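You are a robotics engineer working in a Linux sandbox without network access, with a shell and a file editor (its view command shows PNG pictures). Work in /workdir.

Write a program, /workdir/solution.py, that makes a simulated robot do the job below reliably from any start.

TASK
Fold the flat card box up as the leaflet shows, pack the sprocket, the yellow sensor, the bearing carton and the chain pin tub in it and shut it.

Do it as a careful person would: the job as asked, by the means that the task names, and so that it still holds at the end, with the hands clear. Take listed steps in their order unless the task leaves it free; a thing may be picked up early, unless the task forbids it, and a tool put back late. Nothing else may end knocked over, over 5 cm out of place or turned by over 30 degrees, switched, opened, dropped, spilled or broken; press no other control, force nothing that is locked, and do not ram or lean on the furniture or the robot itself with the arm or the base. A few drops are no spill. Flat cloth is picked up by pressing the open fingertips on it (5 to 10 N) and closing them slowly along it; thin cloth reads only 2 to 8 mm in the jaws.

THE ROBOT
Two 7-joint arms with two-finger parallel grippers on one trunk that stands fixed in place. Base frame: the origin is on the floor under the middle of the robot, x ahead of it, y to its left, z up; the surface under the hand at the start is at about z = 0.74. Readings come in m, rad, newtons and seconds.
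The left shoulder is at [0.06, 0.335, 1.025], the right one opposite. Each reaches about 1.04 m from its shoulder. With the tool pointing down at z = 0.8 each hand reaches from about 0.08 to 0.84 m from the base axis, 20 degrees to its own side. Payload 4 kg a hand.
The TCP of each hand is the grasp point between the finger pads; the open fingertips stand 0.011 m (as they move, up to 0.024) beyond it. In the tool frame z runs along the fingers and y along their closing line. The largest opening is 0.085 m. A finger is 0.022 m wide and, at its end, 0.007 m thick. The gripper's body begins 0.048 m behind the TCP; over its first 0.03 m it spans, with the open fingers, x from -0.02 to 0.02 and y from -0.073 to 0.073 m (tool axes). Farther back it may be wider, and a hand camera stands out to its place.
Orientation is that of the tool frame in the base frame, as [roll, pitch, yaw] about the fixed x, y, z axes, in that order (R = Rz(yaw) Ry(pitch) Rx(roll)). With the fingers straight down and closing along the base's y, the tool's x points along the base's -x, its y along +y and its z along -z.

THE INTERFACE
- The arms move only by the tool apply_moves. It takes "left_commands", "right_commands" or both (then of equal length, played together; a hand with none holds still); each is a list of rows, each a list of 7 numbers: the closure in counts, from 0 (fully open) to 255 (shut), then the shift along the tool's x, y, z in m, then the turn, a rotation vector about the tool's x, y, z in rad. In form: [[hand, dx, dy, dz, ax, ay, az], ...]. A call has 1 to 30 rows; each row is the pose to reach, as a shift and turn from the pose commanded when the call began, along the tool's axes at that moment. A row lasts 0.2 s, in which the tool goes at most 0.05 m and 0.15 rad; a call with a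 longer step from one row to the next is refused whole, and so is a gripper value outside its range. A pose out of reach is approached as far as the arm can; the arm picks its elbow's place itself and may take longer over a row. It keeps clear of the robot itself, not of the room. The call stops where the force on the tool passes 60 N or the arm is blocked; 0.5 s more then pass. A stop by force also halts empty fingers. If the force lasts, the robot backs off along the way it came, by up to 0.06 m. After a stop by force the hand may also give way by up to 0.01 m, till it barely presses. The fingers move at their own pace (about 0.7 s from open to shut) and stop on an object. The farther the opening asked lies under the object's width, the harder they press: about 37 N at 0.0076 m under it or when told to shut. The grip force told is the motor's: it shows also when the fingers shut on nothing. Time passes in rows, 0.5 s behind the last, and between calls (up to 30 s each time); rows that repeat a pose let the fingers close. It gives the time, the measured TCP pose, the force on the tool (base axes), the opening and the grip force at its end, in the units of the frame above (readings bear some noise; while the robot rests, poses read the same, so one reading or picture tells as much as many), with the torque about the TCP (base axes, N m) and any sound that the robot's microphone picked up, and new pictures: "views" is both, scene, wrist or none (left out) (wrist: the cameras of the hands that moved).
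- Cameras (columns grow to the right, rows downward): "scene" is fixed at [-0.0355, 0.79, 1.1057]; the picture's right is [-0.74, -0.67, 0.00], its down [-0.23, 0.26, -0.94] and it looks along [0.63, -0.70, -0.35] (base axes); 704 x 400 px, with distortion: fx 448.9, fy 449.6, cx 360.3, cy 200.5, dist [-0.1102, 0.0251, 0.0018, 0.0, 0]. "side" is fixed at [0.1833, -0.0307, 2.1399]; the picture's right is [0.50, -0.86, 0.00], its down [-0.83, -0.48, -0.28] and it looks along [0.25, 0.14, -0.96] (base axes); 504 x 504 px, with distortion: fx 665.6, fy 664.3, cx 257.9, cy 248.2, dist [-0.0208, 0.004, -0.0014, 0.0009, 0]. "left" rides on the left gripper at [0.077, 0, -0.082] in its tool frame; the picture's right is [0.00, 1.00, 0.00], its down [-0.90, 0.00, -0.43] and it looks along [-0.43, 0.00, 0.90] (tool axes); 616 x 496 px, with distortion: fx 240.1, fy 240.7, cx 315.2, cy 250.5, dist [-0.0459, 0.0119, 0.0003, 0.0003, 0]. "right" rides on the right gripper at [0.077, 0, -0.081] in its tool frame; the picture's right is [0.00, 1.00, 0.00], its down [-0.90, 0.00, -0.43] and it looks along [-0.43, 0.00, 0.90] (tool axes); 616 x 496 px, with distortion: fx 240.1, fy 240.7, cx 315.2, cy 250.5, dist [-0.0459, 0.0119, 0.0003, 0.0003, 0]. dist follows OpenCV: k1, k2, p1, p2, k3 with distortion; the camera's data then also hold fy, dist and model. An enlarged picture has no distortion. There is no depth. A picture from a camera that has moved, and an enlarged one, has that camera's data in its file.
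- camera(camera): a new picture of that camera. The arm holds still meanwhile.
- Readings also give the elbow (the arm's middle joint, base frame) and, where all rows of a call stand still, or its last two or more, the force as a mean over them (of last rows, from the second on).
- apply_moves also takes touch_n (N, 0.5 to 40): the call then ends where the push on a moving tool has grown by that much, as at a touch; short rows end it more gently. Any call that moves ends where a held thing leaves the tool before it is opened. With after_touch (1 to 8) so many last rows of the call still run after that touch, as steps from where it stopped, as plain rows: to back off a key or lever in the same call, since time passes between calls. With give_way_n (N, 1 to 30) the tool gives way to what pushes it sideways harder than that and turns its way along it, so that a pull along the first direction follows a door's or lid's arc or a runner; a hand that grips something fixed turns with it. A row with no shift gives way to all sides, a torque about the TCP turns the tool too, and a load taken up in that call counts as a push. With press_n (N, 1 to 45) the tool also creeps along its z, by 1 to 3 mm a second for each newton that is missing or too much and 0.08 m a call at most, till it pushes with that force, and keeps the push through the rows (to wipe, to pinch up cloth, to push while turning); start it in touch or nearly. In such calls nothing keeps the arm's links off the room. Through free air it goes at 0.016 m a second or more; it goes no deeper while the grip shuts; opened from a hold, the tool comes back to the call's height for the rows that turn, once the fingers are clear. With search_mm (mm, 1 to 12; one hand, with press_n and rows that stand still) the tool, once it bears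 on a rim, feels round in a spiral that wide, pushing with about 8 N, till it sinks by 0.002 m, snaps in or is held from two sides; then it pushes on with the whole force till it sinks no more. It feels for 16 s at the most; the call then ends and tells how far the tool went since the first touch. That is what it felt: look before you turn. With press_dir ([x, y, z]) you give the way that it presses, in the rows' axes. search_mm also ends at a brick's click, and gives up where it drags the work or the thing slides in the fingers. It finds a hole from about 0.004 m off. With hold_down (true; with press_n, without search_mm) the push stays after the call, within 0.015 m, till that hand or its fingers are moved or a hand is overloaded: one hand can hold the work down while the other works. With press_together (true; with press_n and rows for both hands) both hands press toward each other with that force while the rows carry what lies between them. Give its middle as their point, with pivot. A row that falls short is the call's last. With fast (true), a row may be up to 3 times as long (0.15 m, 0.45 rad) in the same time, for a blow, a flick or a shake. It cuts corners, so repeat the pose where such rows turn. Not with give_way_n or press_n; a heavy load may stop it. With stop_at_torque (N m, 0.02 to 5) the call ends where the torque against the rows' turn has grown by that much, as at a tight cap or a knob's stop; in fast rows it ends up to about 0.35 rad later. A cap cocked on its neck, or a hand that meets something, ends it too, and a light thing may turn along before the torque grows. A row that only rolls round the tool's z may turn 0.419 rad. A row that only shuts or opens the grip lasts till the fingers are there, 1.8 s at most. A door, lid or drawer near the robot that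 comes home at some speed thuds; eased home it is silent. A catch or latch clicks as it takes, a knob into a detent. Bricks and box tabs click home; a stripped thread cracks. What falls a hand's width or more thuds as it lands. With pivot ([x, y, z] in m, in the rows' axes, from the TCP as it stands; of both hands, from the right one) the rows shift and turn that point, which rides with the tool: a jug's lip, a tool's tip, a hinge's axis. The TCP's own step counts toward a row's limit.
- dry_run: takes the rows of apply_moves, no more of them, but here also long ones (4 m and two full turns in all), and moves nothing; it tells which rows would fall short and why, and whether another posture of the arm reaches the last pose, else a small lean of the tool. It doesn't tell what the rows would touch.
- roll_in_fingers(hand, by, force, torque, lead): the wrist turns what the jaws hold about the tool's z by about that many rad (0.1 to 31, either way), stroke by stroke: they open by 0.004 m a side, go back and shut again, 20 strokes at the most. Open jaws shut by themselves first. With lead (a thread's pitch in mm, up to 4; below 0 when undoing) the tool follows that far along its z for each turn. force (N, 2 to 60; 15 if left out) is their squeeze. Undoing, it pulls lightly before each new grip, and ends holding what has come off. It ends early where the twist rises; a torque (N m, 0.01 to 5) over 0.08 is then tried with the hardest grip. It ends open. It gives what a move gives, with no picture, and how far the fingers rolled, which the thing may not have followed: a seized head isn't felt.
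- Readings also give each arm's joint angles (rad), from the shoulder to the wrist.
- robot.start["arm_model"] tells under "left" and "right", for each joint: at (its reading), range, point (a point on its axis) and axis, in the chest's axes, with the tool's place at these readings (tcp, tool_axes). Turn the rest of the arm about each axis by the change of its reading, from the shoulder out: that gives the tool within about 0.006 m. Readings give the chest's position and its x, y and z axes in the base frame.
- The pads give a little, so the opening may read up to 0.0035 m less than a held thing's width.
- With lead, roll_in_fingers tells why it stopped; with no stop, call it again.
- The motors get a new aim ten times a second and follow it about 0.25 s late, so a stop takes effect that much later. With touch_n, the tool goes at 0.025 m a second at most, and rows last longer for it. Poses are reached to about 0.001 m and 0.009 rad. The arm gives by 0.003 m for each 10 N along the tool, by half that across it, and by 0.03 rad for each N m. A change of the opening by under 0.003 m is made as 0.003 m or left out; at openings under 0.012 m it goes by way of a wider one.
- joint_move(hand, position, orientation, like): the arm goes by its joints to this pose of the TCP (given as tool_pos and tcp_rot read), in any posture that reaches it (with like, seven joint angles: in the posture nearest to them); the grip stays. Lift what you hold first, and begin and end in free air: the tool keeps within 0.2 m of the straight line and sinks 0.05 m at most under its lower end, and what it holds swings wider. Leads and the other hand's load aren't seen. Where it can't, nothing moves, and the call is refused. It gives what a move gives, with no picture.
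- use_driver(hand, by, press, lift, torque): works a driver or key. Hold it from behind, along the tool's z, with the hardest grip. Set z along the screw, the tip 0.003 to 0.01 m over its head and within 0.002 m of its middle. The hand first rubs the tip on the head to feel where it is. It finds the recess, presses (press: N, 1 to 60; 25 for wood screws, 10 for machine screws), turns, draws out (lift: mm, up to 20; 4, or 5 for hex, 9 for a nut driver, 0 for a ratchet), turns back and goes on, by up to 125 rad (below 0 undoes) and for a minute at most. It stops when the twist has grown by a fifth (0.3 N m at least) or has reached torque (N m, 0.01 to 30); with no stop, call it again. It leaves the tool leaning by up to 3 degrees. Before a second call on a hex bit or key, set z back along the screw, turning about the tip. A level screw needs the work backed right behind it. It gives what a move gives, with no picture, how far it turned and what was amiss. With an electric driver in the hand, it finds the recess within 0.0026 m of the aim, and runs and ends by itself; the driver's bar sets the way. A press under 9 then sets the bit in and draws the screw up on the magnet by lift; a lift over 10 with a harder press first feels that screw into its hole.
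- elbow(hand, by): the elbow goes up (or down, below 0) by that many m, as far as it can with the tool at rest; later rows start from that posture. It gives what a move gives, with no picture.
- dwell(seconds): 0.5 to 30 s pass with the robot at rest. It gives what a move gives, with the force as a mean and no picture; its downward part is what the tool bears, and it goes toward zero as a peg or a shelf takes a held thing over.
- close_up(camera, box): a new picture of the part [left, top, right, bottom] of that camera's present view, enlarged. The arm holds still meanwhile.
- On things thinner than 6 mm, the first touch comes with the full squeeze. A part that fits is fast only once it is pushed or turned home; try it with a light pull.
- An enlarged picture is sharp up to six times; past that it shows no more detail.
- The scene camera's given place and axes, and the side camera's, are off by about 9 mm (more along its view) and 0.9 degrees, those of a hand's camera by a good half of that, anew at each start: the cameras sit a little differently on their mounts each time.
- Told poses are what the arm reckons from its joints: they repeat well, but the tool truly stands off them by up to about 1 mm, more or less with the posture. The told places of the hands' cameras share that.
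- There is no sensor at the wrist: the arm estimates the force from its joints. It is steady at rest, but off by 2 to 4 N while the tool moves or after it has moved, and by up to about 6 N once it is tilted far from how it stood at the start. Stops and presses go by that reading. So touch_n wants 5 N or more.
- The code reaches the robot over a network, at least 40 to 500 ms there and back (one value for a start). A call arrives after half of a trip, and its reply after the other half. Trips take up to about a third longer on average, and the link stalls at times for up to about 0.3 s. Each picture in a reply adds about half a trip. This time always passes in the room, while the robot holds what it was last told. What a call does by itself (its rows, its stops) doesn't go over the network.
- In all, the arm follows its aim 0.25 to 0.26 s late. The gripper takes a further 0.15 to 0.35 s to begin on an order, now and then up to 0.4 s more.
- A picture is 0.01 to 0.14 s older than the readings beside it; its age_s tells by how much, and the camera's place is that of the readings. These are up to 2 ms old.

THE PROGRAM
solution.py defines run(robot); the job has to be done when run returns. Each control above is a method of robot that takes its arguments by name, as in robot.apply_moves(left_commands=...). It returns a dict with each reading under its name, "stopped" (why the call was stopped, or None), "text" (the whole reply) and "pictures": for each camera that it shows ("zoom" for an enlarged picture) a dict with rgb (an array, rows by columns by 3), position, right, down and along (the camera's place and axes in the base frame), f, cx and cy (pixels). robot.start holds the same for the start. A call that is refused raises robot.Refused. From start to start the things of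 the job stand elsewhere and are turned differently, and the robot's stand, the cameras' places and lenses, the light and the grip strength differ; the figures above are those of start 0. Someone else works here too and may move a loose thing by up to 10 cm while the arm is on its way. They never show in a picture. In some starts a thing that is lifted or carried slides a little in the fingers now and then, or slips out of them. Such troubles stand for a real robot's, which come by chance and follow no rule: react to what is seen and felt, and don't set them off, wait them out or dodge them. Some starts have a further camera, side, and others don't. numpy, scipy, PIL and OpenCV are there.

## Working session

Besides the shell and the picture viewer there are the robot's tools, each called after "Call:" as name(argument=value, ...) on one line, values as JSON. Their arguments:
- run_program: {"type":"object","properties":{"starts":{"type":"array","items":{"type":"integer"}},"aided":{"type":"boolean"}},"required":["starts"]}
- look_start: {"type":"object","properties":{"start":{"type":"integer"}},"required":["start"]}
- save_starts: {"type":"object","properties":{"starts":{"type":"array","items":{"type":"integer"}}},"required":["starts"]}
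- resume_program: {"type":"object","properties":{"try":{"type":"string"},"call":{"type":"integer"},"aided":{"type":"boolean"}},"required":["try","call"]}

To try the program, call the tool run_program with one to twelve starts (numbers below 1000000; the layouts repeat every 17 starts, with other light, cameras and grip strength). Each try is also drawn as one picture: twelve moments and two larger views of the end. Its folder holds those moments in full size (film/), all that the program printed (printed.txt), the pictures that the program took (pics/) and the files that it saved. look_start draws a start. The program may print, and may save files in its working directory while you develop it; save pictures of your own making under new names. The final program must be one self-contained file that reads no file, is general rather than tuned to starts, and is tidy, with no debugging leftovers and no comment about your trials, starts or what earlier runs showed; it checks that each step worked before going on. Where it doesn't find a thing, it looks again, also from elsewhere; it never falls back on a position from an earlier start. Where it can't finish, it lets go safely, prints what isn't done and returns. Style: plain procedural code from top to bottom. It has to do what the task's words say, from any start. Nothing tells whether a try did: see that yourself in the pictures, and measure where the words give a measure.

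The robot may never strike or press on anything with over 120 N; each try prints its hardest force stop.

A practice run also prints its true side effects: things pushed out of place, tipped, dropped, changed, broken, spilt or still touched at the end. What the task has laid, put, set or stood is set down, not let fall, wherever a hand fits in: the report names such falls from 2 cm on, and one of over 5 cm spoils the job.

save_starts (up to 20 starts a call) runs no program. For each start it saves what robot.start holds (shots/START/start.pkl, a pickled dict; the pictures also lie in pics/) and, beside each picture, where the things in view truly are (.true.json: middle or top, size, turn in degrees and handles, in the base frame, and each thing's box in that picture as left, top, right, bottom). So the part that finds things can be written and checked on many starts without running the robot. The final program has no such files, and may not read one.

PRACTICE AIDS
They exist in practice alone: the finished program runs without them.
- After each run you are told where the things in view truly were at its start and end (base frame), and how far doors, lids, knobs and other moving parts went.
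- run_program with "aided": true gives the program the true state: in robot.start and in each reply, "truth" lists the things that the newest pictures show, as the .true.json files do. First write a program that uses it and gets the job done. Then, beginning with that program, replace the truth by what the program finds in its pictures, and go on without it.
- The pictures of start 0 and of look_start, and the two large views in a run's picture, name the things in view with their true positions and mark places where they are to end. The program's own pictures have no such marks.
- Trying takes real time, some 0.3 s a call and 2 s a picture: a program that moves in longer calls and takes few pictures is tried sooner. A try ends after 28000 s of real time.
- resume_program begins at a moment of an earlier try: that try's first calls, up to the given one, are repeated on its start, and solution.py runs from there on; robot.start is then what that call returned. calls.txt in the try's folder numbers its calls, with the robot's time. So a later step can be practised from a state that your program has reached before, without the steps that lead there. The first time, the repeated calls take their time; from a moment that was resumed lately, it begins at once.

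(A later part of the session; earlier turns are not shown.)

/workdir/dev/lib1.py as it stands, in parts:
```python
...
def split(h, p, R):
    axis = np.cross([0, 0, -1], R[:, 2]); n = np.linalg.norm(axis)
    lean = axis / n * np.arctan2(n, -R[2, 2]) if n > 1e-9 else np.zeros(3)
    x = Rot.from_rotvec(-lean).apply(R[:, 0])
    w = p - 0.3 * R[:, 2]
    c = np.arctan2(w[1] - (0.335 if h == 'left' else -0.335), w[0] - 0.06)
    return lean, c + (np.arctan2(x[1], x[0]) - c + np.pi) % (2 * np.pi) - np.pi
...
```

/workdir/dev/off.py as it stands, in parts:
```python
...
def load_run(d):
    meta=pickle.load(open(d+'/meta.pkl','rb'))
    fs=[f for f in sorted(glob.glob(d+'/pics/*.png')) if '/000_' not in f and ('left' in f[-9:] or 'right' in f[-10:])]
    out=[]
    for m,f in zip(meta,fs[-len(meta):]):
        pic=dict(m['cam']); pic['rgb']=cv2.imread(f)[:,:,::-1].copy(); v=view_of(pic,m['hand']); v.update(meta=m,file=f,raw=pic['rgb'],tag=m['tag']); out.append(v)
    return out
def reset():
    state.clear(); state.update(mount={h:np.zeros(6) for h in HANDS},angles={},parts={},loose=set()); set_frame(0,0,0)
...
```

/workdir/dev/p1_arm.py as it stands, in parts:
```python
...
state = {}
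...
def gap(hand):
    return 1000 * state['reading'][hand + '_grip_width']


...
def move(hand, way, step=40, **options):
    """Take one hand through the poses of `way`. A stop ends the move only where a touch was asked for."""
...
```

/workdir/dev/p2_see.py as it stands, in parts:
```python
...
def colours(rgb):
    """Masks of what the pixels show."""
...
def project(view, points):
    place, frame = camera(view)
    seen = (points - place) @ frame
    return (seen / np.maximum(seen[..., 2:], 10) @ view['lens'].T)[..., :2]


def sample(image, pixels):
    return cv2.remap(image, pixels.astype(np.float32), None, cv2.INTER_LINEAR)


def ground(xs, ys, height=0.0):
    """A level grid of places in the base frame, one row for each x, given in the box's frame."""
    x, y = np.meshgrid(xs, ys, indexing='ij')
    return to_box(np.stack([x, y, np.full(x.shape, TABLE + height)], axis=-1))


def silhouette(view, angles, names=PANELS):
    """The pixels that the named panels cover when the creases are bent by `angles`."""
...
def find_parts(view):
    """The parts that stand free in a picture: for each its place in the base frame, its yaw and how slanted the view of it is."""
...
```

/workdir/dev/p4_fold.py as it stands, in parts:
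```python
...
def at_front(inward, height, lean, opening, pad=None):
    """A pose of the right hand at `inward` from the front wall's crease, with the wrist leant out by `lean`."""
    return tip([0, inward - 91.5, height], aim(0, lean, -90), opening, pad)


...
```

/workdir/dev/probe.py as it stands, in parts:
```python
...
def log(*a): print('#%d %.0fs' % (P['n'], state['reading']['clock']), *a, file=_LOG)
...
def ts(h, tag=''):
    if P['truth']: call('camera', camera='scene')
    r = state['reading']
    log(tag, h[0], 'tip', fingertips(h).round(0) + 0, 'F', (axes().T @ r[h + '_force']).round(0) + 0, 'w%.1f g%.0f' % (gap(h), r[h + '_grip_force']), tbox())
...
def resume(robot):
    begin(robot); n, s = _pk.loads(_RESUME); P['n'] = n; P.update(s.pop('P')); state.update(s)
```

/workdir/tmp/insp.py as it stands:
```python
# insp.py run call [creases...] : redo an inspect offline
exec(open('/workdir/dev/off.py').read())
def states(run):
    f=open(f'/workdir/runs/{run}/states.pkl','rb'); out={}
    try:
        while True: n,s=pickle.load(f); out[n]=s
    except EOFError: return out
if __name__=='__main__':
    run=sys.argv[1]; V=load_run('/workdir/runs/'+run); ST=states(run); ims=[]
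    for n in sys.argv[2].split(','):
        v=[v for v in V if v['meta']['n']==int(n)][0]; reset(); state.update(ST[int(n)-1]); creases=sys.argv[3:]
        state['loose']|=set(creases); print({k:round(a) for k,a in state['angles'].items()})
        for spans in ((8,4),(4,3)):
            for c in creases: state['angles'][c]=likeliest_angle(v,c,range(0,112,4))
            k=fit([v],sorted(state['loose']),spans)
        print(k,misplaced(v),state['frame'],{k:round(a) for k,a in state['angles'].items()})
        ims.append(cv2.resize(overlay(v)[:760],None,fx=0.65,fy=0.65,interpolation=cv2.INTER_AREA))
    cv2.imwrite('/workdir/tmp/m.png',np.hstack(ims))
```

```bash
cd /workdir && for d in runs/049*; do echo $d $(tail -1 $d/log.txt | cut -c1-150); grep -v '^$' $d/printed.txt | tail -2; done
```

```text
runs/049_start0 #480 1250s inspect l ok [539.2 88.2 -0.5] lid~78.7 err[-1. 0.] y0.5 true: lid=81.2 tuck=88.1
Stopped, because the lid does not stay shut. Not done: shutting the box.
runs/049_start1 #308 705s says: stopped in row 3 (left hand): the held thing left the tool;
Stopped, because the front wall does not lock. Not done: folding the box, packing the parts, shutting the box.
runs/049_start2 #398 845s carry RAISED the sprocket cannot be found
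Stopped, because the sprocket cannot be found. Not done: packing the parts, shutting the box.
runs/049_start3 #342 758s says: stopped in row 3 (left hand): the held thing left the tool;
Stopped, because the front wall does not lock. Not done: folding the box, packing the parts, shutting the box.
runs/049_start4 #223 539s says: stopped in row 3 (left hand): the held thing left the tool;
Stopped, because the right hand could not finish a move (out of reach). Not done: folding the box, packing the parts, shutting the box.
runs/049_start6 #199 463s says: left hand out of reach, approached as far as the arm can: row 12 (row 12: the arm would meet the robot's body; short by 0.013 m and
Stopped, because the left hand could not finish a move (out of reach). Not done: folding the box, packing the parts, shutting the box.
```

```bash
cd /workdir && cat > lg <<'E'
#!/bin/bash
# lg [run prefix] [from pattern] [max lines]
cd /workdir; n=$(ls -d runs/* | tail -1 | cut -d/ -f2 | cut -d_ -f1); [ -n "$1" ] && n=$1; for d in runs/${n}*; do echo "== $d"; cat $d/log.txt | sed 's/\[ */[/g; s/  */ /g; s/\. / /g; s/\.\]/]/g; s/\.0\([],]\)/\1/g; s/says: stopped in row/STOP/; s/the held thing left the tool/left/; s/the force on the tool changed.*/touch/' | cut -c1-200 | sed -n "/${2:-.}/,\$p" | head -${3:-500}; grep -v "^$" $d/printed.txt | tail -2 | cut -c1-200; done
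E
./lg 049_start1 'WT~' 16; ./lg 049_start3 'WT~' 14;  ./lg 049_start4 'WT~' 20; ./lg 049_start6 'WT~' 20
```

```text
== runs/049_start1
#190 444s inspect r ok [560.5 14.1 -1.5] WT~18.4 err[0 1] y0.5 true: WT=19.0 IW=3.3
#194 452s pinch r tip [0 -142 28] F [3 0 3] w2.8 g16 err[0 1] y0.5 true: FW=1.8 WT=71.1 IW=15.8
#199 468s inspect r ok [560.6 14.4 -1.5] FW~46.3 err[1 1] y-0.5 true: FW=45.1 WT=36.6 IW=4.9
#202 475s over r tip [0 -74 44] F [0 -2 5] w52.8 g1 err[1 1] y-0.5 true: FW=88.2 WT=77.7 IW=15.2 NS=86.9 NFE=98.5 FS=86.9 FFE=94.1
#205 483s shut r tip [1 -83 17] F [2 6 0] w21.2 g17 err[1 0] y-0.5 true: WT=95.5 IW=64.0 NS=90.8 NFE=89.6 FS=90.5 FFE=89.6
#208 491s rocked r tip [1 -85 19] F [3 -1 7] w17.6 g14 err[1 0] y-0.5 true: WT=83.6 IW=81.5 NS=90.0 FS=89.8
#211 500s rocked r tip [1 -86 20] F [3 -2 7] w15.6 g21 err[1 0] y-0.5 true: WT=77.6 IW=91.0 NS=88.4 FS=88.4
#214 511s rocked r tip [1 -87 20] F [2 -1 6] w14.4 g17 err[1 0] y-0.5 true: FW=89.1 WT=73.7 IW=97.5
#218 516s inspect r ok [561.4 13.6 -1.8] FW~49.4 err[1 0] y-0.2 true: FW=51.3 WT=55.0 IW=58.5 NS=85.9 NFE=88.2 FS=85.6 FFE=88.1
#225 525s inspect r ok [559.8 14.3 -1.8] err[0 1] y-0.2 true:
#228 532s over r tip [2 -77 48] F [0 -5 8] w56.8 g2 err[1 0] y-0.2 true: FW=64.8 WT=68.2 IW=49.6 NS=90.8 NFE=108.1 FS=90.8 FFE=108.0
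#231 541s shut r tip [2 -83 22] F [1 4 7] w46.4 g3 err[2 0] y-0.2 true: FW=60.1 WT=60.5 IW=59.5 NFE=88.1 FFE=88.1
#233 548s STOP 9 (right hand): left; 
#235 549s rocked r tip [1 -87 20] F [2 -1 6] w47.2 g3 err[2 0] y-0.2 true: FW=55.9 NS=90.1 FS=90.1
#237 558s STOP 11 (right hand): left; 
#239 560s rocked r tip [1 -89 18] F [1 -5 6] w47.2 g2 err[2 0] y-0.2 true: FW=51.8 IW=60.3 NFE=91.4 FFE=91.2
Stopped, because the front wall does not lock. Not done: folding the box, packing the parts, shutting the box.
== runs/049_start3
#176 412s inspect r ok [484.4 131.7 -1.4] WT~17.4 err[1 0] y0.4 true: WT=2.8 IW=25.1
#180 421s pinch r tip [0 -146 28] F [1 -4 1] w2.9 g38 err[1 0] y0.4 true: WT=13.4 IW=77.1
#185 438s inspect r ok [485 131.7 -1.5] FW~43.4 err[0 0] y-0.5 true: FW=46.0 WT=4.3 IW=40.4
#188 445s over r tip [0 -76 43] F [0 0 5] w52.4 g0 err[1 0] y-0.5 true: FW=90.6 WT=14.7 IW=83.4
#191 453s shut r tip [0 -78 18] F [3 15 0] w40.8 g37 err[1 -3] y-0.5 true: FW=85.9 WT=1.2 IW=124.8 NS=87.1 NFE=89.1 FS=87.1 FFE=89.1
#194 461s rocked r tip [0 -81 16] F [3 13 -1] w38.9 g38 err[1 -3] y-0.5 true: FW=85.2 IW=130.3 NS=89.7 FS=89.7
#197 471s rocked r tip [0 -81 16] F [2 11 0] w38.9 g42 err[1 -4] y-0.5 true: NS=90.4 FS=90.4
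#200 481s rocked r tip [0 -82 17] F [2 10 -1] w40.0 g42 err[1 -4] y-0.5 true: FW=84.5 WT=0.4 NS=91.8 FS=91.7
#204 487s inspect r ok [485.3 128.2 -1.8] FW~37.1 err[1 0] y-0.2 true: FW=50.0 WT=4.1 IW=78.1 NS=87.0 FS=85.1
#211 497s inspect r ok [484.3 130.1 -1.7] err[0 0] y-0.3 true:
#214 504s over r tip [1 -80 51] F [-4 -7 17] w54.4 g6 err[0 0] y-0.3 true: FW=52.0 WT=8.4 IW=113.6 NS=89.7 NFE=98.5 FS=89.6 FFE=99.6
#215 510s STOP 23 (right hand): left; 
#217 513s shut r tip [1 -81 24] F [0 8 8] w32.9 g25 err[1 -1] y-0.3 true: FW=61.5 IW=112.6 NFE=87.9 FFE=87.9
#220 521s rocked r tip [1 -84 24] F [-2 3 11] w32.9 g24 err[1 -1] y-0.3 true: FW=57.7
Stopped, because the front wall does not lock. Not done: folding the box, packing the parts, shutting the box.
== runs/049_start4
#168 410s inspect r ok [484.8 135.8 -2.4] WT~13.1 err[-1 -1] y-0.6 true: WT=17.0 IW=3.7
#172 417s pinch r tip [0 -142 27] F [2 -1 1] w2.9 g17 err[-1 -1] y-0.6 true: FW=4.3 WT=68.4 IW=16.8
#177 434s inspect r ok [484.9 136.5 -2.6] FW~47.6 err[0 -2] y-0.4 true: FW=47.1 WT=35.0 IW=5.9
#180 440s over r tip [1 -76 45] F [0 1 4] w52.8 g1 err[0 -2] y-0.4 true: FW=88.5 WT=75.5 IW=16.2 NS=86.4 NFE=95.1 FS=86.4 FFE=95.2
#181 444s STOP 11 (right hand): left; 
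#183 448s shut r tip [1 -84 17] F [2 6 1] w20.9 g17 err[0 -2] y-0.4 true: WT=96.2 IW=62.9 NS=90.5 NFE=89.6 FS=90.5 FFE=89.6
#186 456s rocked r tip [1 -85 21] F [1 1 9] w19.1 g18 err[0 -2] y-0.4 true: WT=94.1 IW=66.0
#189 465s rocked r tip [1 -86 22] F [-1 -2 8] w18.5 g17 err[0 -2] y-0.4 true: WT=92.5 IW=68.1
#192 475s rocked r tip [1 -86 22] F [1 -1 8] w18.0 g15 err[0 -2] y-0.4 true: WT=87.7 IW=75.3 NS=89.0 FS=89.0
#197 481s inspect r ok [485.4 136.7 -2.8] FW~48.3 err[0 -2] y-0.2 true: FW=51.8 WT=55.8 IW=43.3 NS=87.7 NFE=88.8 FS=85.7 FFE=88.6
#204 490s inspect r ok [485.1 137.3 -2.7] err[0 -2] y-0.3 true:
#207 496s over r tip [1 -80 51] F [-5 -8 16] w56.1 g6 err[0 -2] y-0.3 true: FW=56.3 WT=76.5 IW=41.3 NS=89.8 NFE=102.3 FS=89.6 FFE=103.7
#210 504s shut r tip [1 -81 26] F [1 8 10] w83.6 g6 err[0 -2] y-0.3 true: FW=73.1 WT=61.5 IW=55.5 NS=88.5 NFE=88.2 FS=92.1 FFE=108.2
#213 512s rocked r tip [1 -83 26] F [0 1 12] w85.6 g7 err[0 -2] y-0.3 true:
#216 521s rocked r tip [2 -84 26] F [0 0 13] w85.1 g8 err[0 -2] y-0.3 true: WT=63.3 IW=53.4 NFE=89.0
#217 528s STOP 28 (right hand): left; 
#220 532s rocked r tip [2 -77 36] F [-5 -2 38] w39.6 g22 err[1 -2] y-0.3 true: FW=87.1 WT=12.8 IW=105.6 NS=87.7 NFE=89.8
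#221 536s says: right hand out of reach, approached as far as the arm can: row 1 (row 1: the arm can't take that pose from this posture; short by 0.0 m and 0.07 rad)
#223 539s STOP 3 (left hand): left; 
Stopped, because the right hand could not finish a move (out of reach). Not done: folding the box, packing the parts, shutting the box.
== runs/049_start6
#177 410s inspect r ok [469.4 52.2 0.1] WT~14.4 err[0 0] y-0.1 true: WT=17.9 IW=4.0
#181 418s pinch r tip [1 -141 28] F [3 1 3] w2.8 g26 err[1 0] y-0.1 true: FW=6.4 WT=65.8 IW=16.6
#186 434s inspect r ok [469.5 51.9 -0.2] FW~47.5 err[0 0] y0.2 true: FW=46.5 WT=33.6 IW=5.6
#189 441s over r tip [1 -75 45] F [1 0 5] w52.9 g1 err[0 0] y0.2 true: FW=88.9 WT=74.8 IW=17.7 NS=86.5 NFE=95.6 FS=86.5 FFE=95.6
#190 444s STOP 11 (right hand): left; 
#191 447s STOP 11 (right hand): left; 
#193 449s shut r tip [0 -85 17] F [-1 4 1] w18.5 g22 err[0 -1] y0.2 true: WT=82.9 IW=82.6 NS=89.7 NFE=89.5 FS=89.8 FFE=89.5
#196 457s rocked r tip [0 -89 18] F [1 -4 2] w9.2 g29 err[0 -1] y0.2 true: FW=90.0 WT=71.0 IW=109.2 NS=88.9
#199 463s says: left hand out of reach, approached as far as the arm can: row 12 (row 12: the arm would meet the robot's body; short by 0.013 m and 0.14 rad)
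Stopped, because the left hand could not finish a move (out of reach). Not done: folding the box, packing the parts, shutting the box.
```

```bash
cd /workdir && cat > dev/r1.py <<'E'
def run(robot):
    resume(robot)
    try:
        h='right'
        for k in range(3):
            w = max(46, gap(h) + 16)
            move(h, [at_front(w / 2 - 8, 17, 0, w - 12)] * 3 + [at_front(w / 2 - 16, 16, -20, w)] * 3, step=8); ts(h, 'leant')
            move(h, [at_front(2, 17, -20, 0)] * 8, step=8); ts(h, 'squeezed')
            move(h, [at_front(3.5, 17, lean, 0) for lean in (-15, -10, -5, 0) for _ in range(3)], step=8); ts(h, 'upright')
            if gap(h) < 12: break
    except RuntimeError as e: log('FAILED', e)
E
./mk 049_start4 183
```

```text
ok
```

Call:
resume_program(try="049_start4", call=183, aided=true)

```text
start 4: the program ran to its end; ended at 459 s after 7 calls; force stops 0; side effects: spares box is still touched; spares box front is still touched; spares box inner is still touched; picture: runs/050_start4/film.png
truly, at the start (base frame, m): flat card box middle [0.468, 0.154, 0.741], turned -9.0 degrees; sprocket middle [0.304, -0.171, 0.752], turned 46.0 degrees; flat card box inside top [0.468, 0.156, 0.743], turned -9.0 degrees; yellow sensor middle [0.442, -0.372, 0.75], turned -66.0 degrees; bearing carton middle [0.439, -0.1, 0.75], turned -109.0 degrees; chain pin tub middle [0.403, -0.204, 0.753], turned 39.0 degrees; flat card box right side middle [0.583, 0.137, 0.741], turned to 0.0 degrees (shut 90.0, open 0.0); flat card box right front ear middle [0.565, 0.021, 0.741], turned to -0.0 degrees (shut 90.0, open 0.0); flat card box front wall middle [0.451, 0.04, 0.741], turned to -0.0 degrees (shut 90.0, open 0.0); leaflet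 middle [0.767, 0.11, 0.873], turned -92.0 degrees; flat card box wall top middle [0.447, 0.013, 0.741], turned to -0.0 degrees (shut 90.0, open 0.0); flat card box right back ear middle [0.599, 0.251, 0.741], turned to 0.0 degrees (shut 90.0, open 0.0); flat card box back wall middle [0.485, 0.269, 0.741], turned to -0.0 degrees (shut 90.0, open 0.0); flat card box inner wall middle [0.443, -0.014, 0.741], turned to 0.0 degrees (shut 90.0, open 0.0); flat card box left side middle [0.354, 0.172, 0.741], turned to 0.0 degrees (shut 90.0, open 0.0); flat card box left front ear middle [0.336, 0.055, 0.741], turned to -0.0 degrees (shut 90.0, open 0.0)
truly, at the end (base frame, m): flat card box middle [0.485, 0.134, 0.741], turned -3.0 degrees; sprocket middle [0.304, -0.171, 0.752], turned 46.0 degrees; flat card box inside top [0.485, 0.136, 0.743], turned -3.0 degrees; yellow sensor middle [0.442, -0.372, 0.75], turned -66.0 degrees; bearing carton middle [0.501, -0.166, 0.75], turned -98.0 degrees; chain pin tub middle [0.403, -0.204, 0.753], turned 39.0 degrees; flat card box wall top middle [0.481, 0.046, 0.791], turned to 68.6 degrees (shut 90.0, open 0.0); flat card box inner wall middle [0.481, 0.049, 0.768], turned to 111.4 degrees (shut 90.0, open 0.0); flat card box front wall middle [0.481, 0.043, 0.766], turned to 90.2 degrees (shut 90.0, open 0.0); flat card box back wall middle [0.491, 0.25, 0.742], turned to 0.5 degrees (shut 90.0, open 0.0); flat card box left front ear middle [0.418, 0.049, 0.766], turned to 89.7 degrees (shut 90.0, open 0.0); flat card box right front ear middle [0.544, 0.043, 0.766], turned to 89.7 degrees (shut 90.0, open 0.0); flat card box left back ear middle [0.425, 0.226, 0.766], turned to 89.2 degrees (shut 90.0, open 0.0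); flat card box right back ear middle [0.555, 0.219, 0.766], turned to 89.6 degrees (shut 90.0, open 0.0); flat card box left side middle [0.394, 0.139, 0.766], turned to 88.9 degrees (shut 90.0, open 0.0); flat card box right side middle [0.577, 0.13, 0.766], turned to 88.3 degrees (shut 90.0, open 0.0)
truly, parts that move: flat card box right side turns from 90 (shut) to 0 (open) degrees: 0 at the start, 0 to 143 on the way, 88.3 at the end; flat card box right front ear turns from 90 (shut) to 0 (open) degrees: -0 at the start, -19.4 to 159.4 on the way, 89.7 at the end; flat card box front wall turns from 90 (shut) to 0 (open) degrees: -0 at the start, -0.1 to 90.6 on the way, 90.2 at the end; flat card box wall top turns from 90 (shut) to 0 (open) degrees: -0 at the start, -0.1 to 97.8 on the way, 68.6 at the end; flat card box right back ear turns from 90 (shut) to 0 (open) degrees: 0 at the start, -19.4 to 157.1 on the way, 89.6 at the end; flat card box back wall turns from 90 (shut) to 0 (open) degrees: -0 at the start, -0.6 to 0.5 on the way, 0.5 at the end; flat card box inner wall turns from 90 (shut) to 0 (open) degrees: 0 at the start, 0 to 111.5 on the way, 111.4 at the end; flat card box left side turns from 90 (shut) to 0 (open) degrees: 0 at the start, 0 to 146.4 on the way, 88.9 at the end
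```

```bash
cd /workdir && ./lg; ./mk 049_start3 191
```

```text
== runs/050_start4
#185 451s leant r tip [-1 -83 16] F [0 4 2] w47.5 g4 err[0 -2] y-0.4 true: FW=87.4 WT=85.7 IW=57.3 NS=89.3 NFE=89.4 NBE=89.2 FS=89.3 FFE=89.4 FBE=89.6
#186 454s STOP 3 (right hand): left; 
#188 455s squeezed r tip [-1 -87 14] F [0 4 -1] w40.7 g19 err[0 -2] y-0.4 true: WT=43.1 IW=107.2
#190 458s upright r tip [0 -90 18] F [-2 -2 0] w9.2 g22 err[0 -3] y-0.4 true: FW=90.2 WT=68.6 IW=111.4 FS=88.3
ok
```

Call:
resume_program(try="049_start3", call=191, aided=true)

```text
start 3: the program ran to its end; ended at 473 s after 12 calls; force stops 0; side effects: spares box is still touched; spares box front is still touched; spares box roll is still touched; spares box inner is still touched; picture: runs/051_start3/film.png
truly, at the start (base frame, m): flat card box middle [0.399, 0.15, 0.741], turned -23.0 degrees; sprocket middle [0.647, -0.079, 0.752], turned 9.0 degrees; flat card box inside top [0.399, 0.151, 0.743], turned -23.0 degrees; yellow sensor middle [0.311, -0.225, 0.75], turned 96.0 degrees; bearing carton middle [0.417, -0.088, 0.75], turned 38.0 degrees; chain pin tub middle [0.419, -0.177, 0.753], turned 0.0 degrees; flat card box right back ear middle [0.55, 0.211, 0.741], turned to 0.0 degrees (shut 90.0, open 0.0); flat card box back wall middle [0.444, 0.256, 0.741], turned to -0.0 degrees (shut 90.0, open 0.0); flat card box right side middle [0.505, 0.105, 0.741], turned to 0.0 degrees (shut 90.0, open 0.0); flat card box right lid wing middle [0.586, 0.32, 0.741], turned to 0.0 degrees (shut 90.0, open 0.0); flat card box lid middle [0.487, 0.358, 0.741], turned to 0.0 degrees (shut 90.0, open 0.0); leaflet middle [0.768, 0.195, 0.873], turned -97.0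 degrees; flat card box left back ear middle [0.337, 0.301, 0.741], turned to 0.0 degrees (shut 90.0, open 0.0); flat card box right front ear middle [0.459, -0.003, 0.741], turned to -0.0 degrees (shut 90.0, open 0.0); flat card box left side middle [0.292, 0.195, 0.741], turned to 0.0 degrees (shut 90.0, open 0.0); flat card box front wall middle [0.353, 0.043, 0.741], turned to -0.0 degrees (shut 90.0, open 0.0)
truly, at the end (base frame, m): flat card box middle [0.486, 0.13, 0.741], turned -2.0 degrees; sprocket middle [0.646, -0.164, 0.752], turned 16.0 degrees; flat card box inside top [0.486, 0.131, 0.743], turned -2.0 degrees; yellow sensor middle [0.311, -0.225, 0.75], turned 96.0 degrees; bearing carton middle [0.521, -0.165, 0.75], turned 67.0 degrees; chain pin tub middle [0.419, -0.177, 0.753], turned 0.0 degrees; flat card box wall top middle [0.483, 0.039, 0.793], turned to -4.5 degrees (shut 90.0, open 0.0); flat card box inner wall middle [0.483, 0.042, 0.82], turned to 8.4 degrees (shut 90.0, open 0.0); flat card box front wall middle [0.483, 0.039, 0.766], turned to 91.8 degrees (shut 90.0, open 0.0); flat card box back wall middle [0.489, 0.245, 0.742], turned to 0.4 degrees (shut 90.0, open 0.0); flat card box left front ear middle [0.411, 0.046, 0.774], turned to 94.1 degrees (shut 90.0, open 0.0); flat card box right front ear middle [0.557, 0.041, 0.775], turned to 93.8 degrees (shut 90.0, open 0.0); flat card box left back ear middle [0.414, 0.22, 0.773], turned to 89.5 degrees (shut 90.0, open 0.0); flat card box right back ear middle [0.564, 0.215, 0.774], turned to 90.3 degrees (shut 90.0, open 0.0); flat card box left side middle [0.386, 0.133, 0.764], turned to 69.4 degrees (shut 90.0, open 0.0); flat card box right side middle [0.587,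 0.127, 0.764], turned to 68.0 degrees (shut 90.0, open 0.0)
truly, parts that move: flat card box right back ear turns from 90 (shut) to 0 (open) degrees: 0 at the start, -17 to 157.8 on the way, 90.3 at the end; flat card box back wall turns from 90 (shut) to 0 (open) degrees: -0 at the start, -0.7 to 0.5 on the way, 0.4 at the end; flat card box right side turns from 90 (shut) to 0 (open) degrees: 0 at the start, 0 to 142.1 on the way, 68 at the end; flat card box right lid wing turns from 90 (shut) to 0 (open) degrees: 0 at the start, 0 to 0.2 on the way, 0.2 at the end; flat card box lid turns from 90 (shut) to 0 (open) degrees: 0 at the start, -0.4 to 0.6 on the way, -0.4 at the end; flat card box left back ear turns from 90 (shut) to 0 (open) degrees: 0 at the start, -25.3 to 156.8 on the way, 89.5 at the end; flat card box right front ear turns from 90 (shut) to 0 (open) degrees: -0 at the start, -17.1 to 158.6 on the way, 93.8 at the end; flat card box left side turns from 90 (shut) to 0 (open) degrees: 0 at the start, 0 to 145.2 on the way, 69.4 at the end
```

```bash
cd /workdir && ./lg
```

```text
== runs/051_start3
#193 456s leant r tip [0 -80 14] F [1 0 0] w56.9 g1 err[1 -3] y-0.5 true: FW=88.9 WT=3.9 IW=72.5 NS=87.0 NFE=89.6 NBE=89.6 FS=85.2 FFE=89.6 FBE=90.3
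#195 459s squeezed r tip [0 -92 22] F [-2 -2 11] w39.6 g26 err[1 -3] y-0.5 true: FW=90.7 IW=63.7 NFE=93.6 FFE=92.8
#197 463s upright r tip [1 -88 24] F [-5 -1 9] w39.1 g25 err[1 -3] y-0.5 true: FW=83.3 WT=1.2 IW=54.1 NFE=91.1 FFE=90.7
#199 466s leant r tip [0 -81 15] F [0 0 -1] w54.8 g1 err[1 -3] y-0.5 true: FW=89.2 WT=3.1 IW=60.5
#201 469s squeezed r tip [1 -86 26] F [0 1 17] w3.2 g38 err[1 -2] y-0.5 true: FW=108.0 WT=1.6 IW=4.8 NS=63.8 NFE=151.4 FS=63.7 FFE=151.1
#203 473s upright r tip [1 -93 28] F [-6 -10 21] w3.2 g38 err[1 -2] y-0.5 true: FW=91.8 WT=-4.5 IW=8.4 NS=69.4 NFE=94.1 FS=68.0 FFE=93.8
```

```bash
cd /workdir && ./lg 049_start0 'BW~' 60 | grep -v "inspect r ok\|pick\|carry" | cut -c1-150; ./lg 049_start2 'BW~' 12
```

```text
== runs/049_start0
#317 867s inspect l ok [537.5 88.4 0.6] BW~28.9 err[-1 0] y0.4 true: BW=32.0 lid=-0.6
#331 896s STOP 5 (right hand): touch
#389 1009s shut 68 l tip [-1 -9 96] F [1 3 1] w0.0 g27 err[0 1] y0.1 true: lid=67.4
#392 1014s tuck r tip [1 -78 88] F [1 -3 -1] w0.0 g27 err[0 1] y0.1 true: lid=72.2 tuck=89.6
#394 1017s in r tip [0 -81 66] F [1 -1 3] w0.0 g27 err[0 1] y0.1 true: lid=81.2 tuck=88.7
#397 1023s down l tip [-1 -19 78] F [-12 13 46] w0.0 g27 err[1 1] y0.1 true: WT=95.0 IW=84.1 lid=76.7 tuck=93.4
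#405 1049s inspect l ok [536.8 85 -0.1] lid~78.4 err[-2 0] y0.1 true: lid=81.2 tuck=88.2 FS=89.8 FBE=89.7
#414 1078s shut 68 l tip [1 -7 95] F [0 3 0] w0.0 g29 err[-2 1] y-0.1 true:
#417 1083s tuck r tip [0 -76 87] F [0 -2 -1] w0.0 g24 err[-2 1] y-0.1 true:
#419 1086s in r tip [1 -81 64] F [0 -1 2] w0.0 g24 err[-2 2] y-0.1 true:
#422 1092s down l tip [2 -17 77] F [-14 14 47] w0.0 g26 err[-1 2] y-0.1 true: lid=76.7 tuck=93.4
#430 1117s inspect l ok [537.4 85.4 -0.3] lid~78.7 err[-1 0] y0.3 true: lid=81.2 tuck=88.2
#439 1144s shut 68 l tip [1 -8 96] F [1 3 0] w0.0 g30 err[-2 0] y-0.0 true:
#442 1149s tuck r tip [1 -77 86] F [1 -2 0] w0.0 g30 err[-2 0] y-0.0 true:
#444 1152s in r tip [0 -80 63] F [1 -2 1] w0.0 g30 err[-2 2] y-0.0 true:
#447 1158s down l tip [1 -18 78] F [-13 11 44] w0.0 g27 err[-1 2] y-0.0 true: lid=76.7 tuck=93.4
#455 1183s inspect l ok [538.3 86.6 -0.5] lid~78.8 err[-1 -1] y0.5 true: lid=81.2 tuck=88.1
#464 1210s shut 68 l tip [-1 -7 96] F [0 0 1] w0.0 g30 err[-2 0] y0.1 true:
#467 1215s tuck r tip [0 -76 86] F [2 -2 0] w0.0 g30 err[-2 0] y0.1 true:
#469 1219s in r tip [0 -80 63] F [2 -3 1] w0.0 g30 err[-2 3] y0.1 true:
#472 1224s down l tip [0 -17 78] F [-13 12 44] w0.0 g27 err[-2 2] y0.1 true: lid=76.7 tuck=93.4
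#480 1250s inspect l ok [539.2 88.2 -0.5] lid~78.7 err[-1 0] y0.5 true: lid=81.2 tuck=88.1
Stopped, because the lid does not stay shut. Not done: shutting the box.
== runs/049_start2
#298 698s inspect l ok [507.5 142.4 0.5] BW~30.9 err[-1 0] y-0.5 true: BW=33.1 lid=-0.5
#303 705s inspect r ok [500.7 137.2 -0.5] err[2 2] y0.5 true: BW=32.4
#309 717s pick sprocket True w52.2 g45 vis err [1 -1] tilt 0
#316 729s carry sprocket False to [461 104] off [0 0] vis err [0 -1] tilt 0
#318 730s inspect r ok [500.9 137.1 -0.5] err[2 2] y0.5 true:
#328 743s survey [500.9 137.1 -0.5] {'yel': [433, -174], 'bea': [600, -164], 'spr': [467, 108], 'cha': [525, -236]}
#338 758s survey [500.9 137.1 -0.5] {'yel': [433, -175], 'bea': [600, -163], 'spr': [462, 111], 'cha': [525, -236]}
#348 771s survey [500.9 137.1 -0.5] {'yel': [432, -175], 'bea': [601, -164], 'spr': [457, 111], 'cha': [525, -236]}
#358 787s survey [500.9 137.1 -0.5] {'yel': [432, -174], 'bea': [600, -164], 'spr': [461, 111], 'cha': [525, -236]}
#368 803s survey [500.9 137.1 -0.5] {'yel': [432, -175], 'bea': [600, -164], 'spr': [457, 110], 'cha': [525, -236]}
#378 816s survey [500.9 137.1 -0.5] {'yel': [432, -175], 'bea': [600, -164], 'spr': [461, 111], 'cha': [524, -236]}
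#388 830s survey [500.9 137.1 -0.5] {'yel': [432, -174], 'bea': [600, -164], 'spr': [461, 112], 'cha': [525, -236]}
Stopped, because the sprocket cannot be found. Not done: packing the parts, shutting the box.
```

```bash
cd /workdir && cat > tmp/parts.py <<'E'
# parts.py run calls : show the find_parts masks
exec(open('/workdir/tmp/insp.py').read().split("if __name__")[0])
run=sys.argv[1]; V=load_run('/workdir/runs/'+run); ST=states(run); ims=[]
for n in sys.argv[2].split(','):
    v=[v for v in V if v['meta']['n']==int(n)][0]; reset(); state.update(ST[int(n)])
    print(n,{k:(p[0][:2].round().tolist(),round(p[1])) for k,p in find_parts(v).items()})
    xs,ys=(np.arange(-130,130,1.0)+m for m in state['frame'][:2])
    px=project(v,ground(xs,ys,13)); im=sample(v['rgb'],px); sh=colours(im)
    m=np.zeros(im.shape,np.uint8)
    for k,c in dict(table=(120,60,0),card=(40,90,140),yellow=(0,255,255),green=(0,200,0),red=(0,0,255),cream=(255,255,255)).items(): m[sh[k]]=c
    ims.append(np.vstack([np.clip(im*[90,105,125],0,255).astype(np.uint8)[::-1,::-1,::-1],m[::-1,::-1]]))
cv2.imwrite('/workdir/tmp/m.png',cv2.resize(np.hstack(ims),None,fx=1.3,fy=1.3))
E
python3 tmp/parts.py 049_start2 316,318,320,322
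```

```text
316 {}
318 {'yellow sensor': ([435.0, -173.0], 37)}
320 {}
322 {}
```

View /workdir/tmp/m.png

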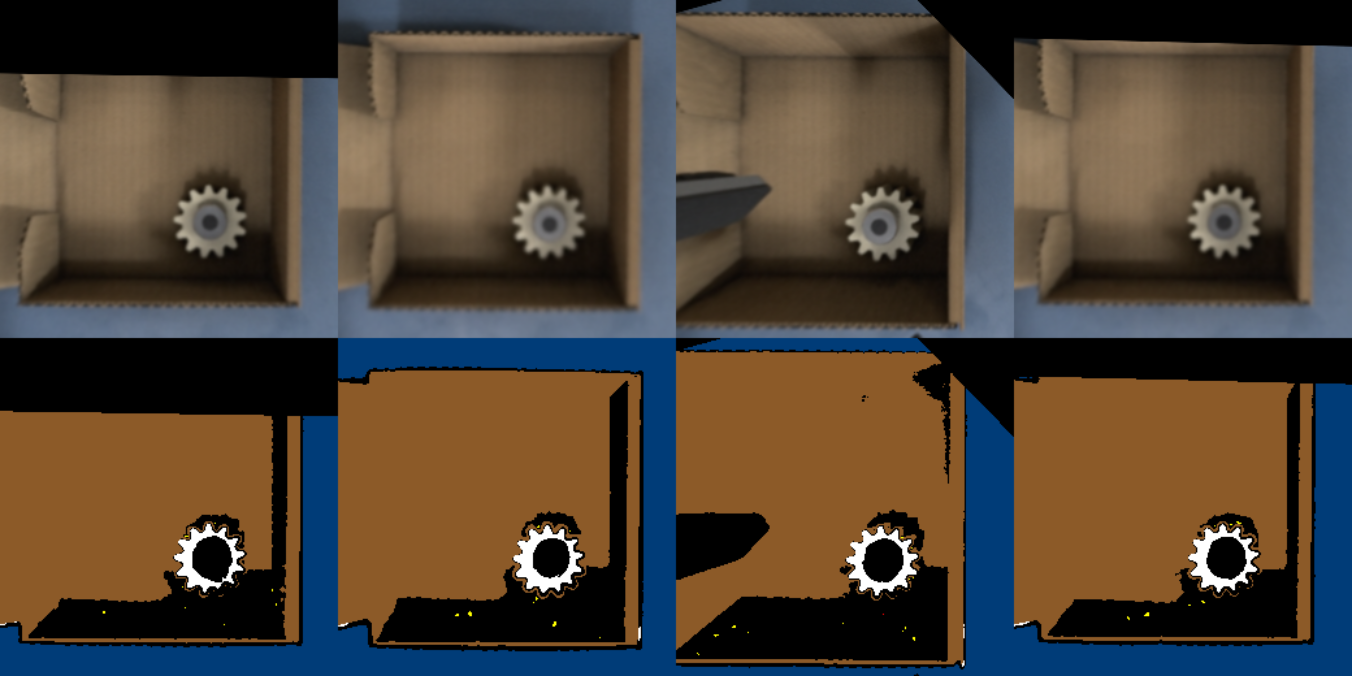

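```bash
cd /workdir && cat > tmp/t5.py <<'E'
exec(open('/workdir/tmp/insp.py').read().split("if __name__")[0])
np.set_printoptions(precision=2)
for run,n in (('049_start2',318),('049_start0',322),('048_start22',312)):
    V=load_run('/workdir/runs/'+run); ST=states(run)
    v=min(V,key=lambda v:abs(v['meta']['n']-n)); reset(); state.update(ST[v['meta']['n']])
    m=cv2.erode(silhouette(v,state['angles'],['floor','near side','far side','front wall']),np.ones((9,9),np.uint8))>0
    rgb=v['rgb'][m]; r,g,b=np.log(rgb).T; w,t,l=r-b,g-(r+b)/2,rgb.mean(1)
    print(run,v['meta']['n'])
    for lo,hi in ((0,.2),(.2,.3),(.3,.4),(.4,.55),(.55,.8),(.8,1.1),(1.1,3)):
        k=(l>=lo)&(l<hi)
        if k.sum()>30: print('  ',lo,k.sum(),np.percentile(w[k],[2,50,98]),np.percentile(t[k],[2,50,98]))
for run,n in (('049_start0',385),('048_start22',372)):
    V=load_run('/workdir/runs/'+run); ST=states(run)
    v=min(V,key=lambda v:abs(v['meta']['n']-n)); reset(); state.update(ST[v['meta']['n']])
    for name,(p,_,_) in state['parts'].items():
        rgb=sample(v['rgb'],project(v,ground(np.arange(-15,15,1.)+p[0],np.arange(-15,15,1.)+p[1],20))).reshape(-1,3)
        r,g,b=np.log(rgb).T; w,t,l=r-b,g-(r+b)/2,rgb.mean(1)
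        print(name,np.percentile(w,[5,25,50,75,95]),np.percentile(t,[5,25,50,75,95]),np.percentile(l,[5,50,95]))
E
python3 tmp/t5.py
```

```text
049_start2 318
   0 1499 [0.93 1.12 1.36] [-0.01  0.07  0.16]
   0.2 1378 [0.92 1.16 1.29] [0.06 0.12 0.16]
   0.3 1837 [0.85 1.11 1.23] [0.06 0.11 0.15]
   0.4 3807 [0.7  1.   1.16] [0.03 0.08 0.12]
   0.55 8591 [0.66 0.81 0.98] [0.03 0.06 0.08]
   0.8 12560 [0.5  0.8  0.84] [0.03 0.05 0.06]
   1.1 5668 [0.44 0.78 0.8 ] [0.02 0.05 0.06]
049_start0 322
   0 41 [1.27 1.36 1.61] [0.09 0.14 0.21]
   0.2 402 [0.91 1.22 1.38] [0.03 0.11 0.17]
   0.3 2813 [0.86 1.13 1.28] [0.05 0.09 0.15]
   0.4 4065 [0.73 0.9  1.2 ] [0.03 0.07 0.12]
   0.55 6883 [0.71 0.77 0.92] [0.03 0.05 0.07]
   0.8 20018 [0.74 0.78 0.83] [0.04 0.05 0.07]
   1.1 2111 [0.75 0.77 0.79] [0.05 0.06 0.07]
048_start22 312
   0 37 [1.18 1.36 1.39] [0.11 0.15 0.17]
   0.2 318 [1.01 1.21 1.35] [0.07 0.12 0.16]
   0.3 2147 [0.85 1.15 1.23] [0.05 0.1  0.13]
   0.4 2280 [0.73 0.85 1.18] [0.04 0.06 0.12]
   0.55 6698 [0.72 0.77 0.91] [0.04 0.05 0.07]
   0.8 17139 [0.75 0.78 0.83] [0.04 0.05 0.06]
   1.1 304 [0.77 0.78 0.79] [0.05 0.06 0.06]
yellow sensor [1.01 1.06 1.1  1.14 1.17] [0.22 0.24 0.25 0.27 0.28] [1.27 1.42 1.48]
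sprocket [0.28 0.3  0.38 0.46 0.47] [-0.01 -0.    0.01  0.03  0.04] [0.62 1.31 1.57]
bearing carton [0.2  0.3  0.33 0.34 0.34] [0.   0.01 0.02 0.08 0.28] [0.86 1.34 1.69]
chain pin tub [0.32 0.35 0.38 0.5  0.6 ] [-0.13 -0.08 -0.02 -0.    0.01] [1.26 1.78 1.97]
sprocket [0.28 0.3  0.36 0.46 0.48] [-0.01 -0.01  0.01  0.03  0.04] [0.71 1.44 1.72]
bearing carton [0.21 0.31 0.33 0.34 0.34] [0.   0.01 0.01 0.06 0.26] [0.92 1.42 1.73]
chain pin tub [0.35 0.37 0.42 0.55 0.69] [-0.16 -0.09 -0.03  0.    0.01] [1.15 1.72 1.95]
yellow sensor [1.13 1.17 1.19 1.22 1.27] [0.25 0.27 0.28 0.3  0.32] [1.   1.39 1.44]
```

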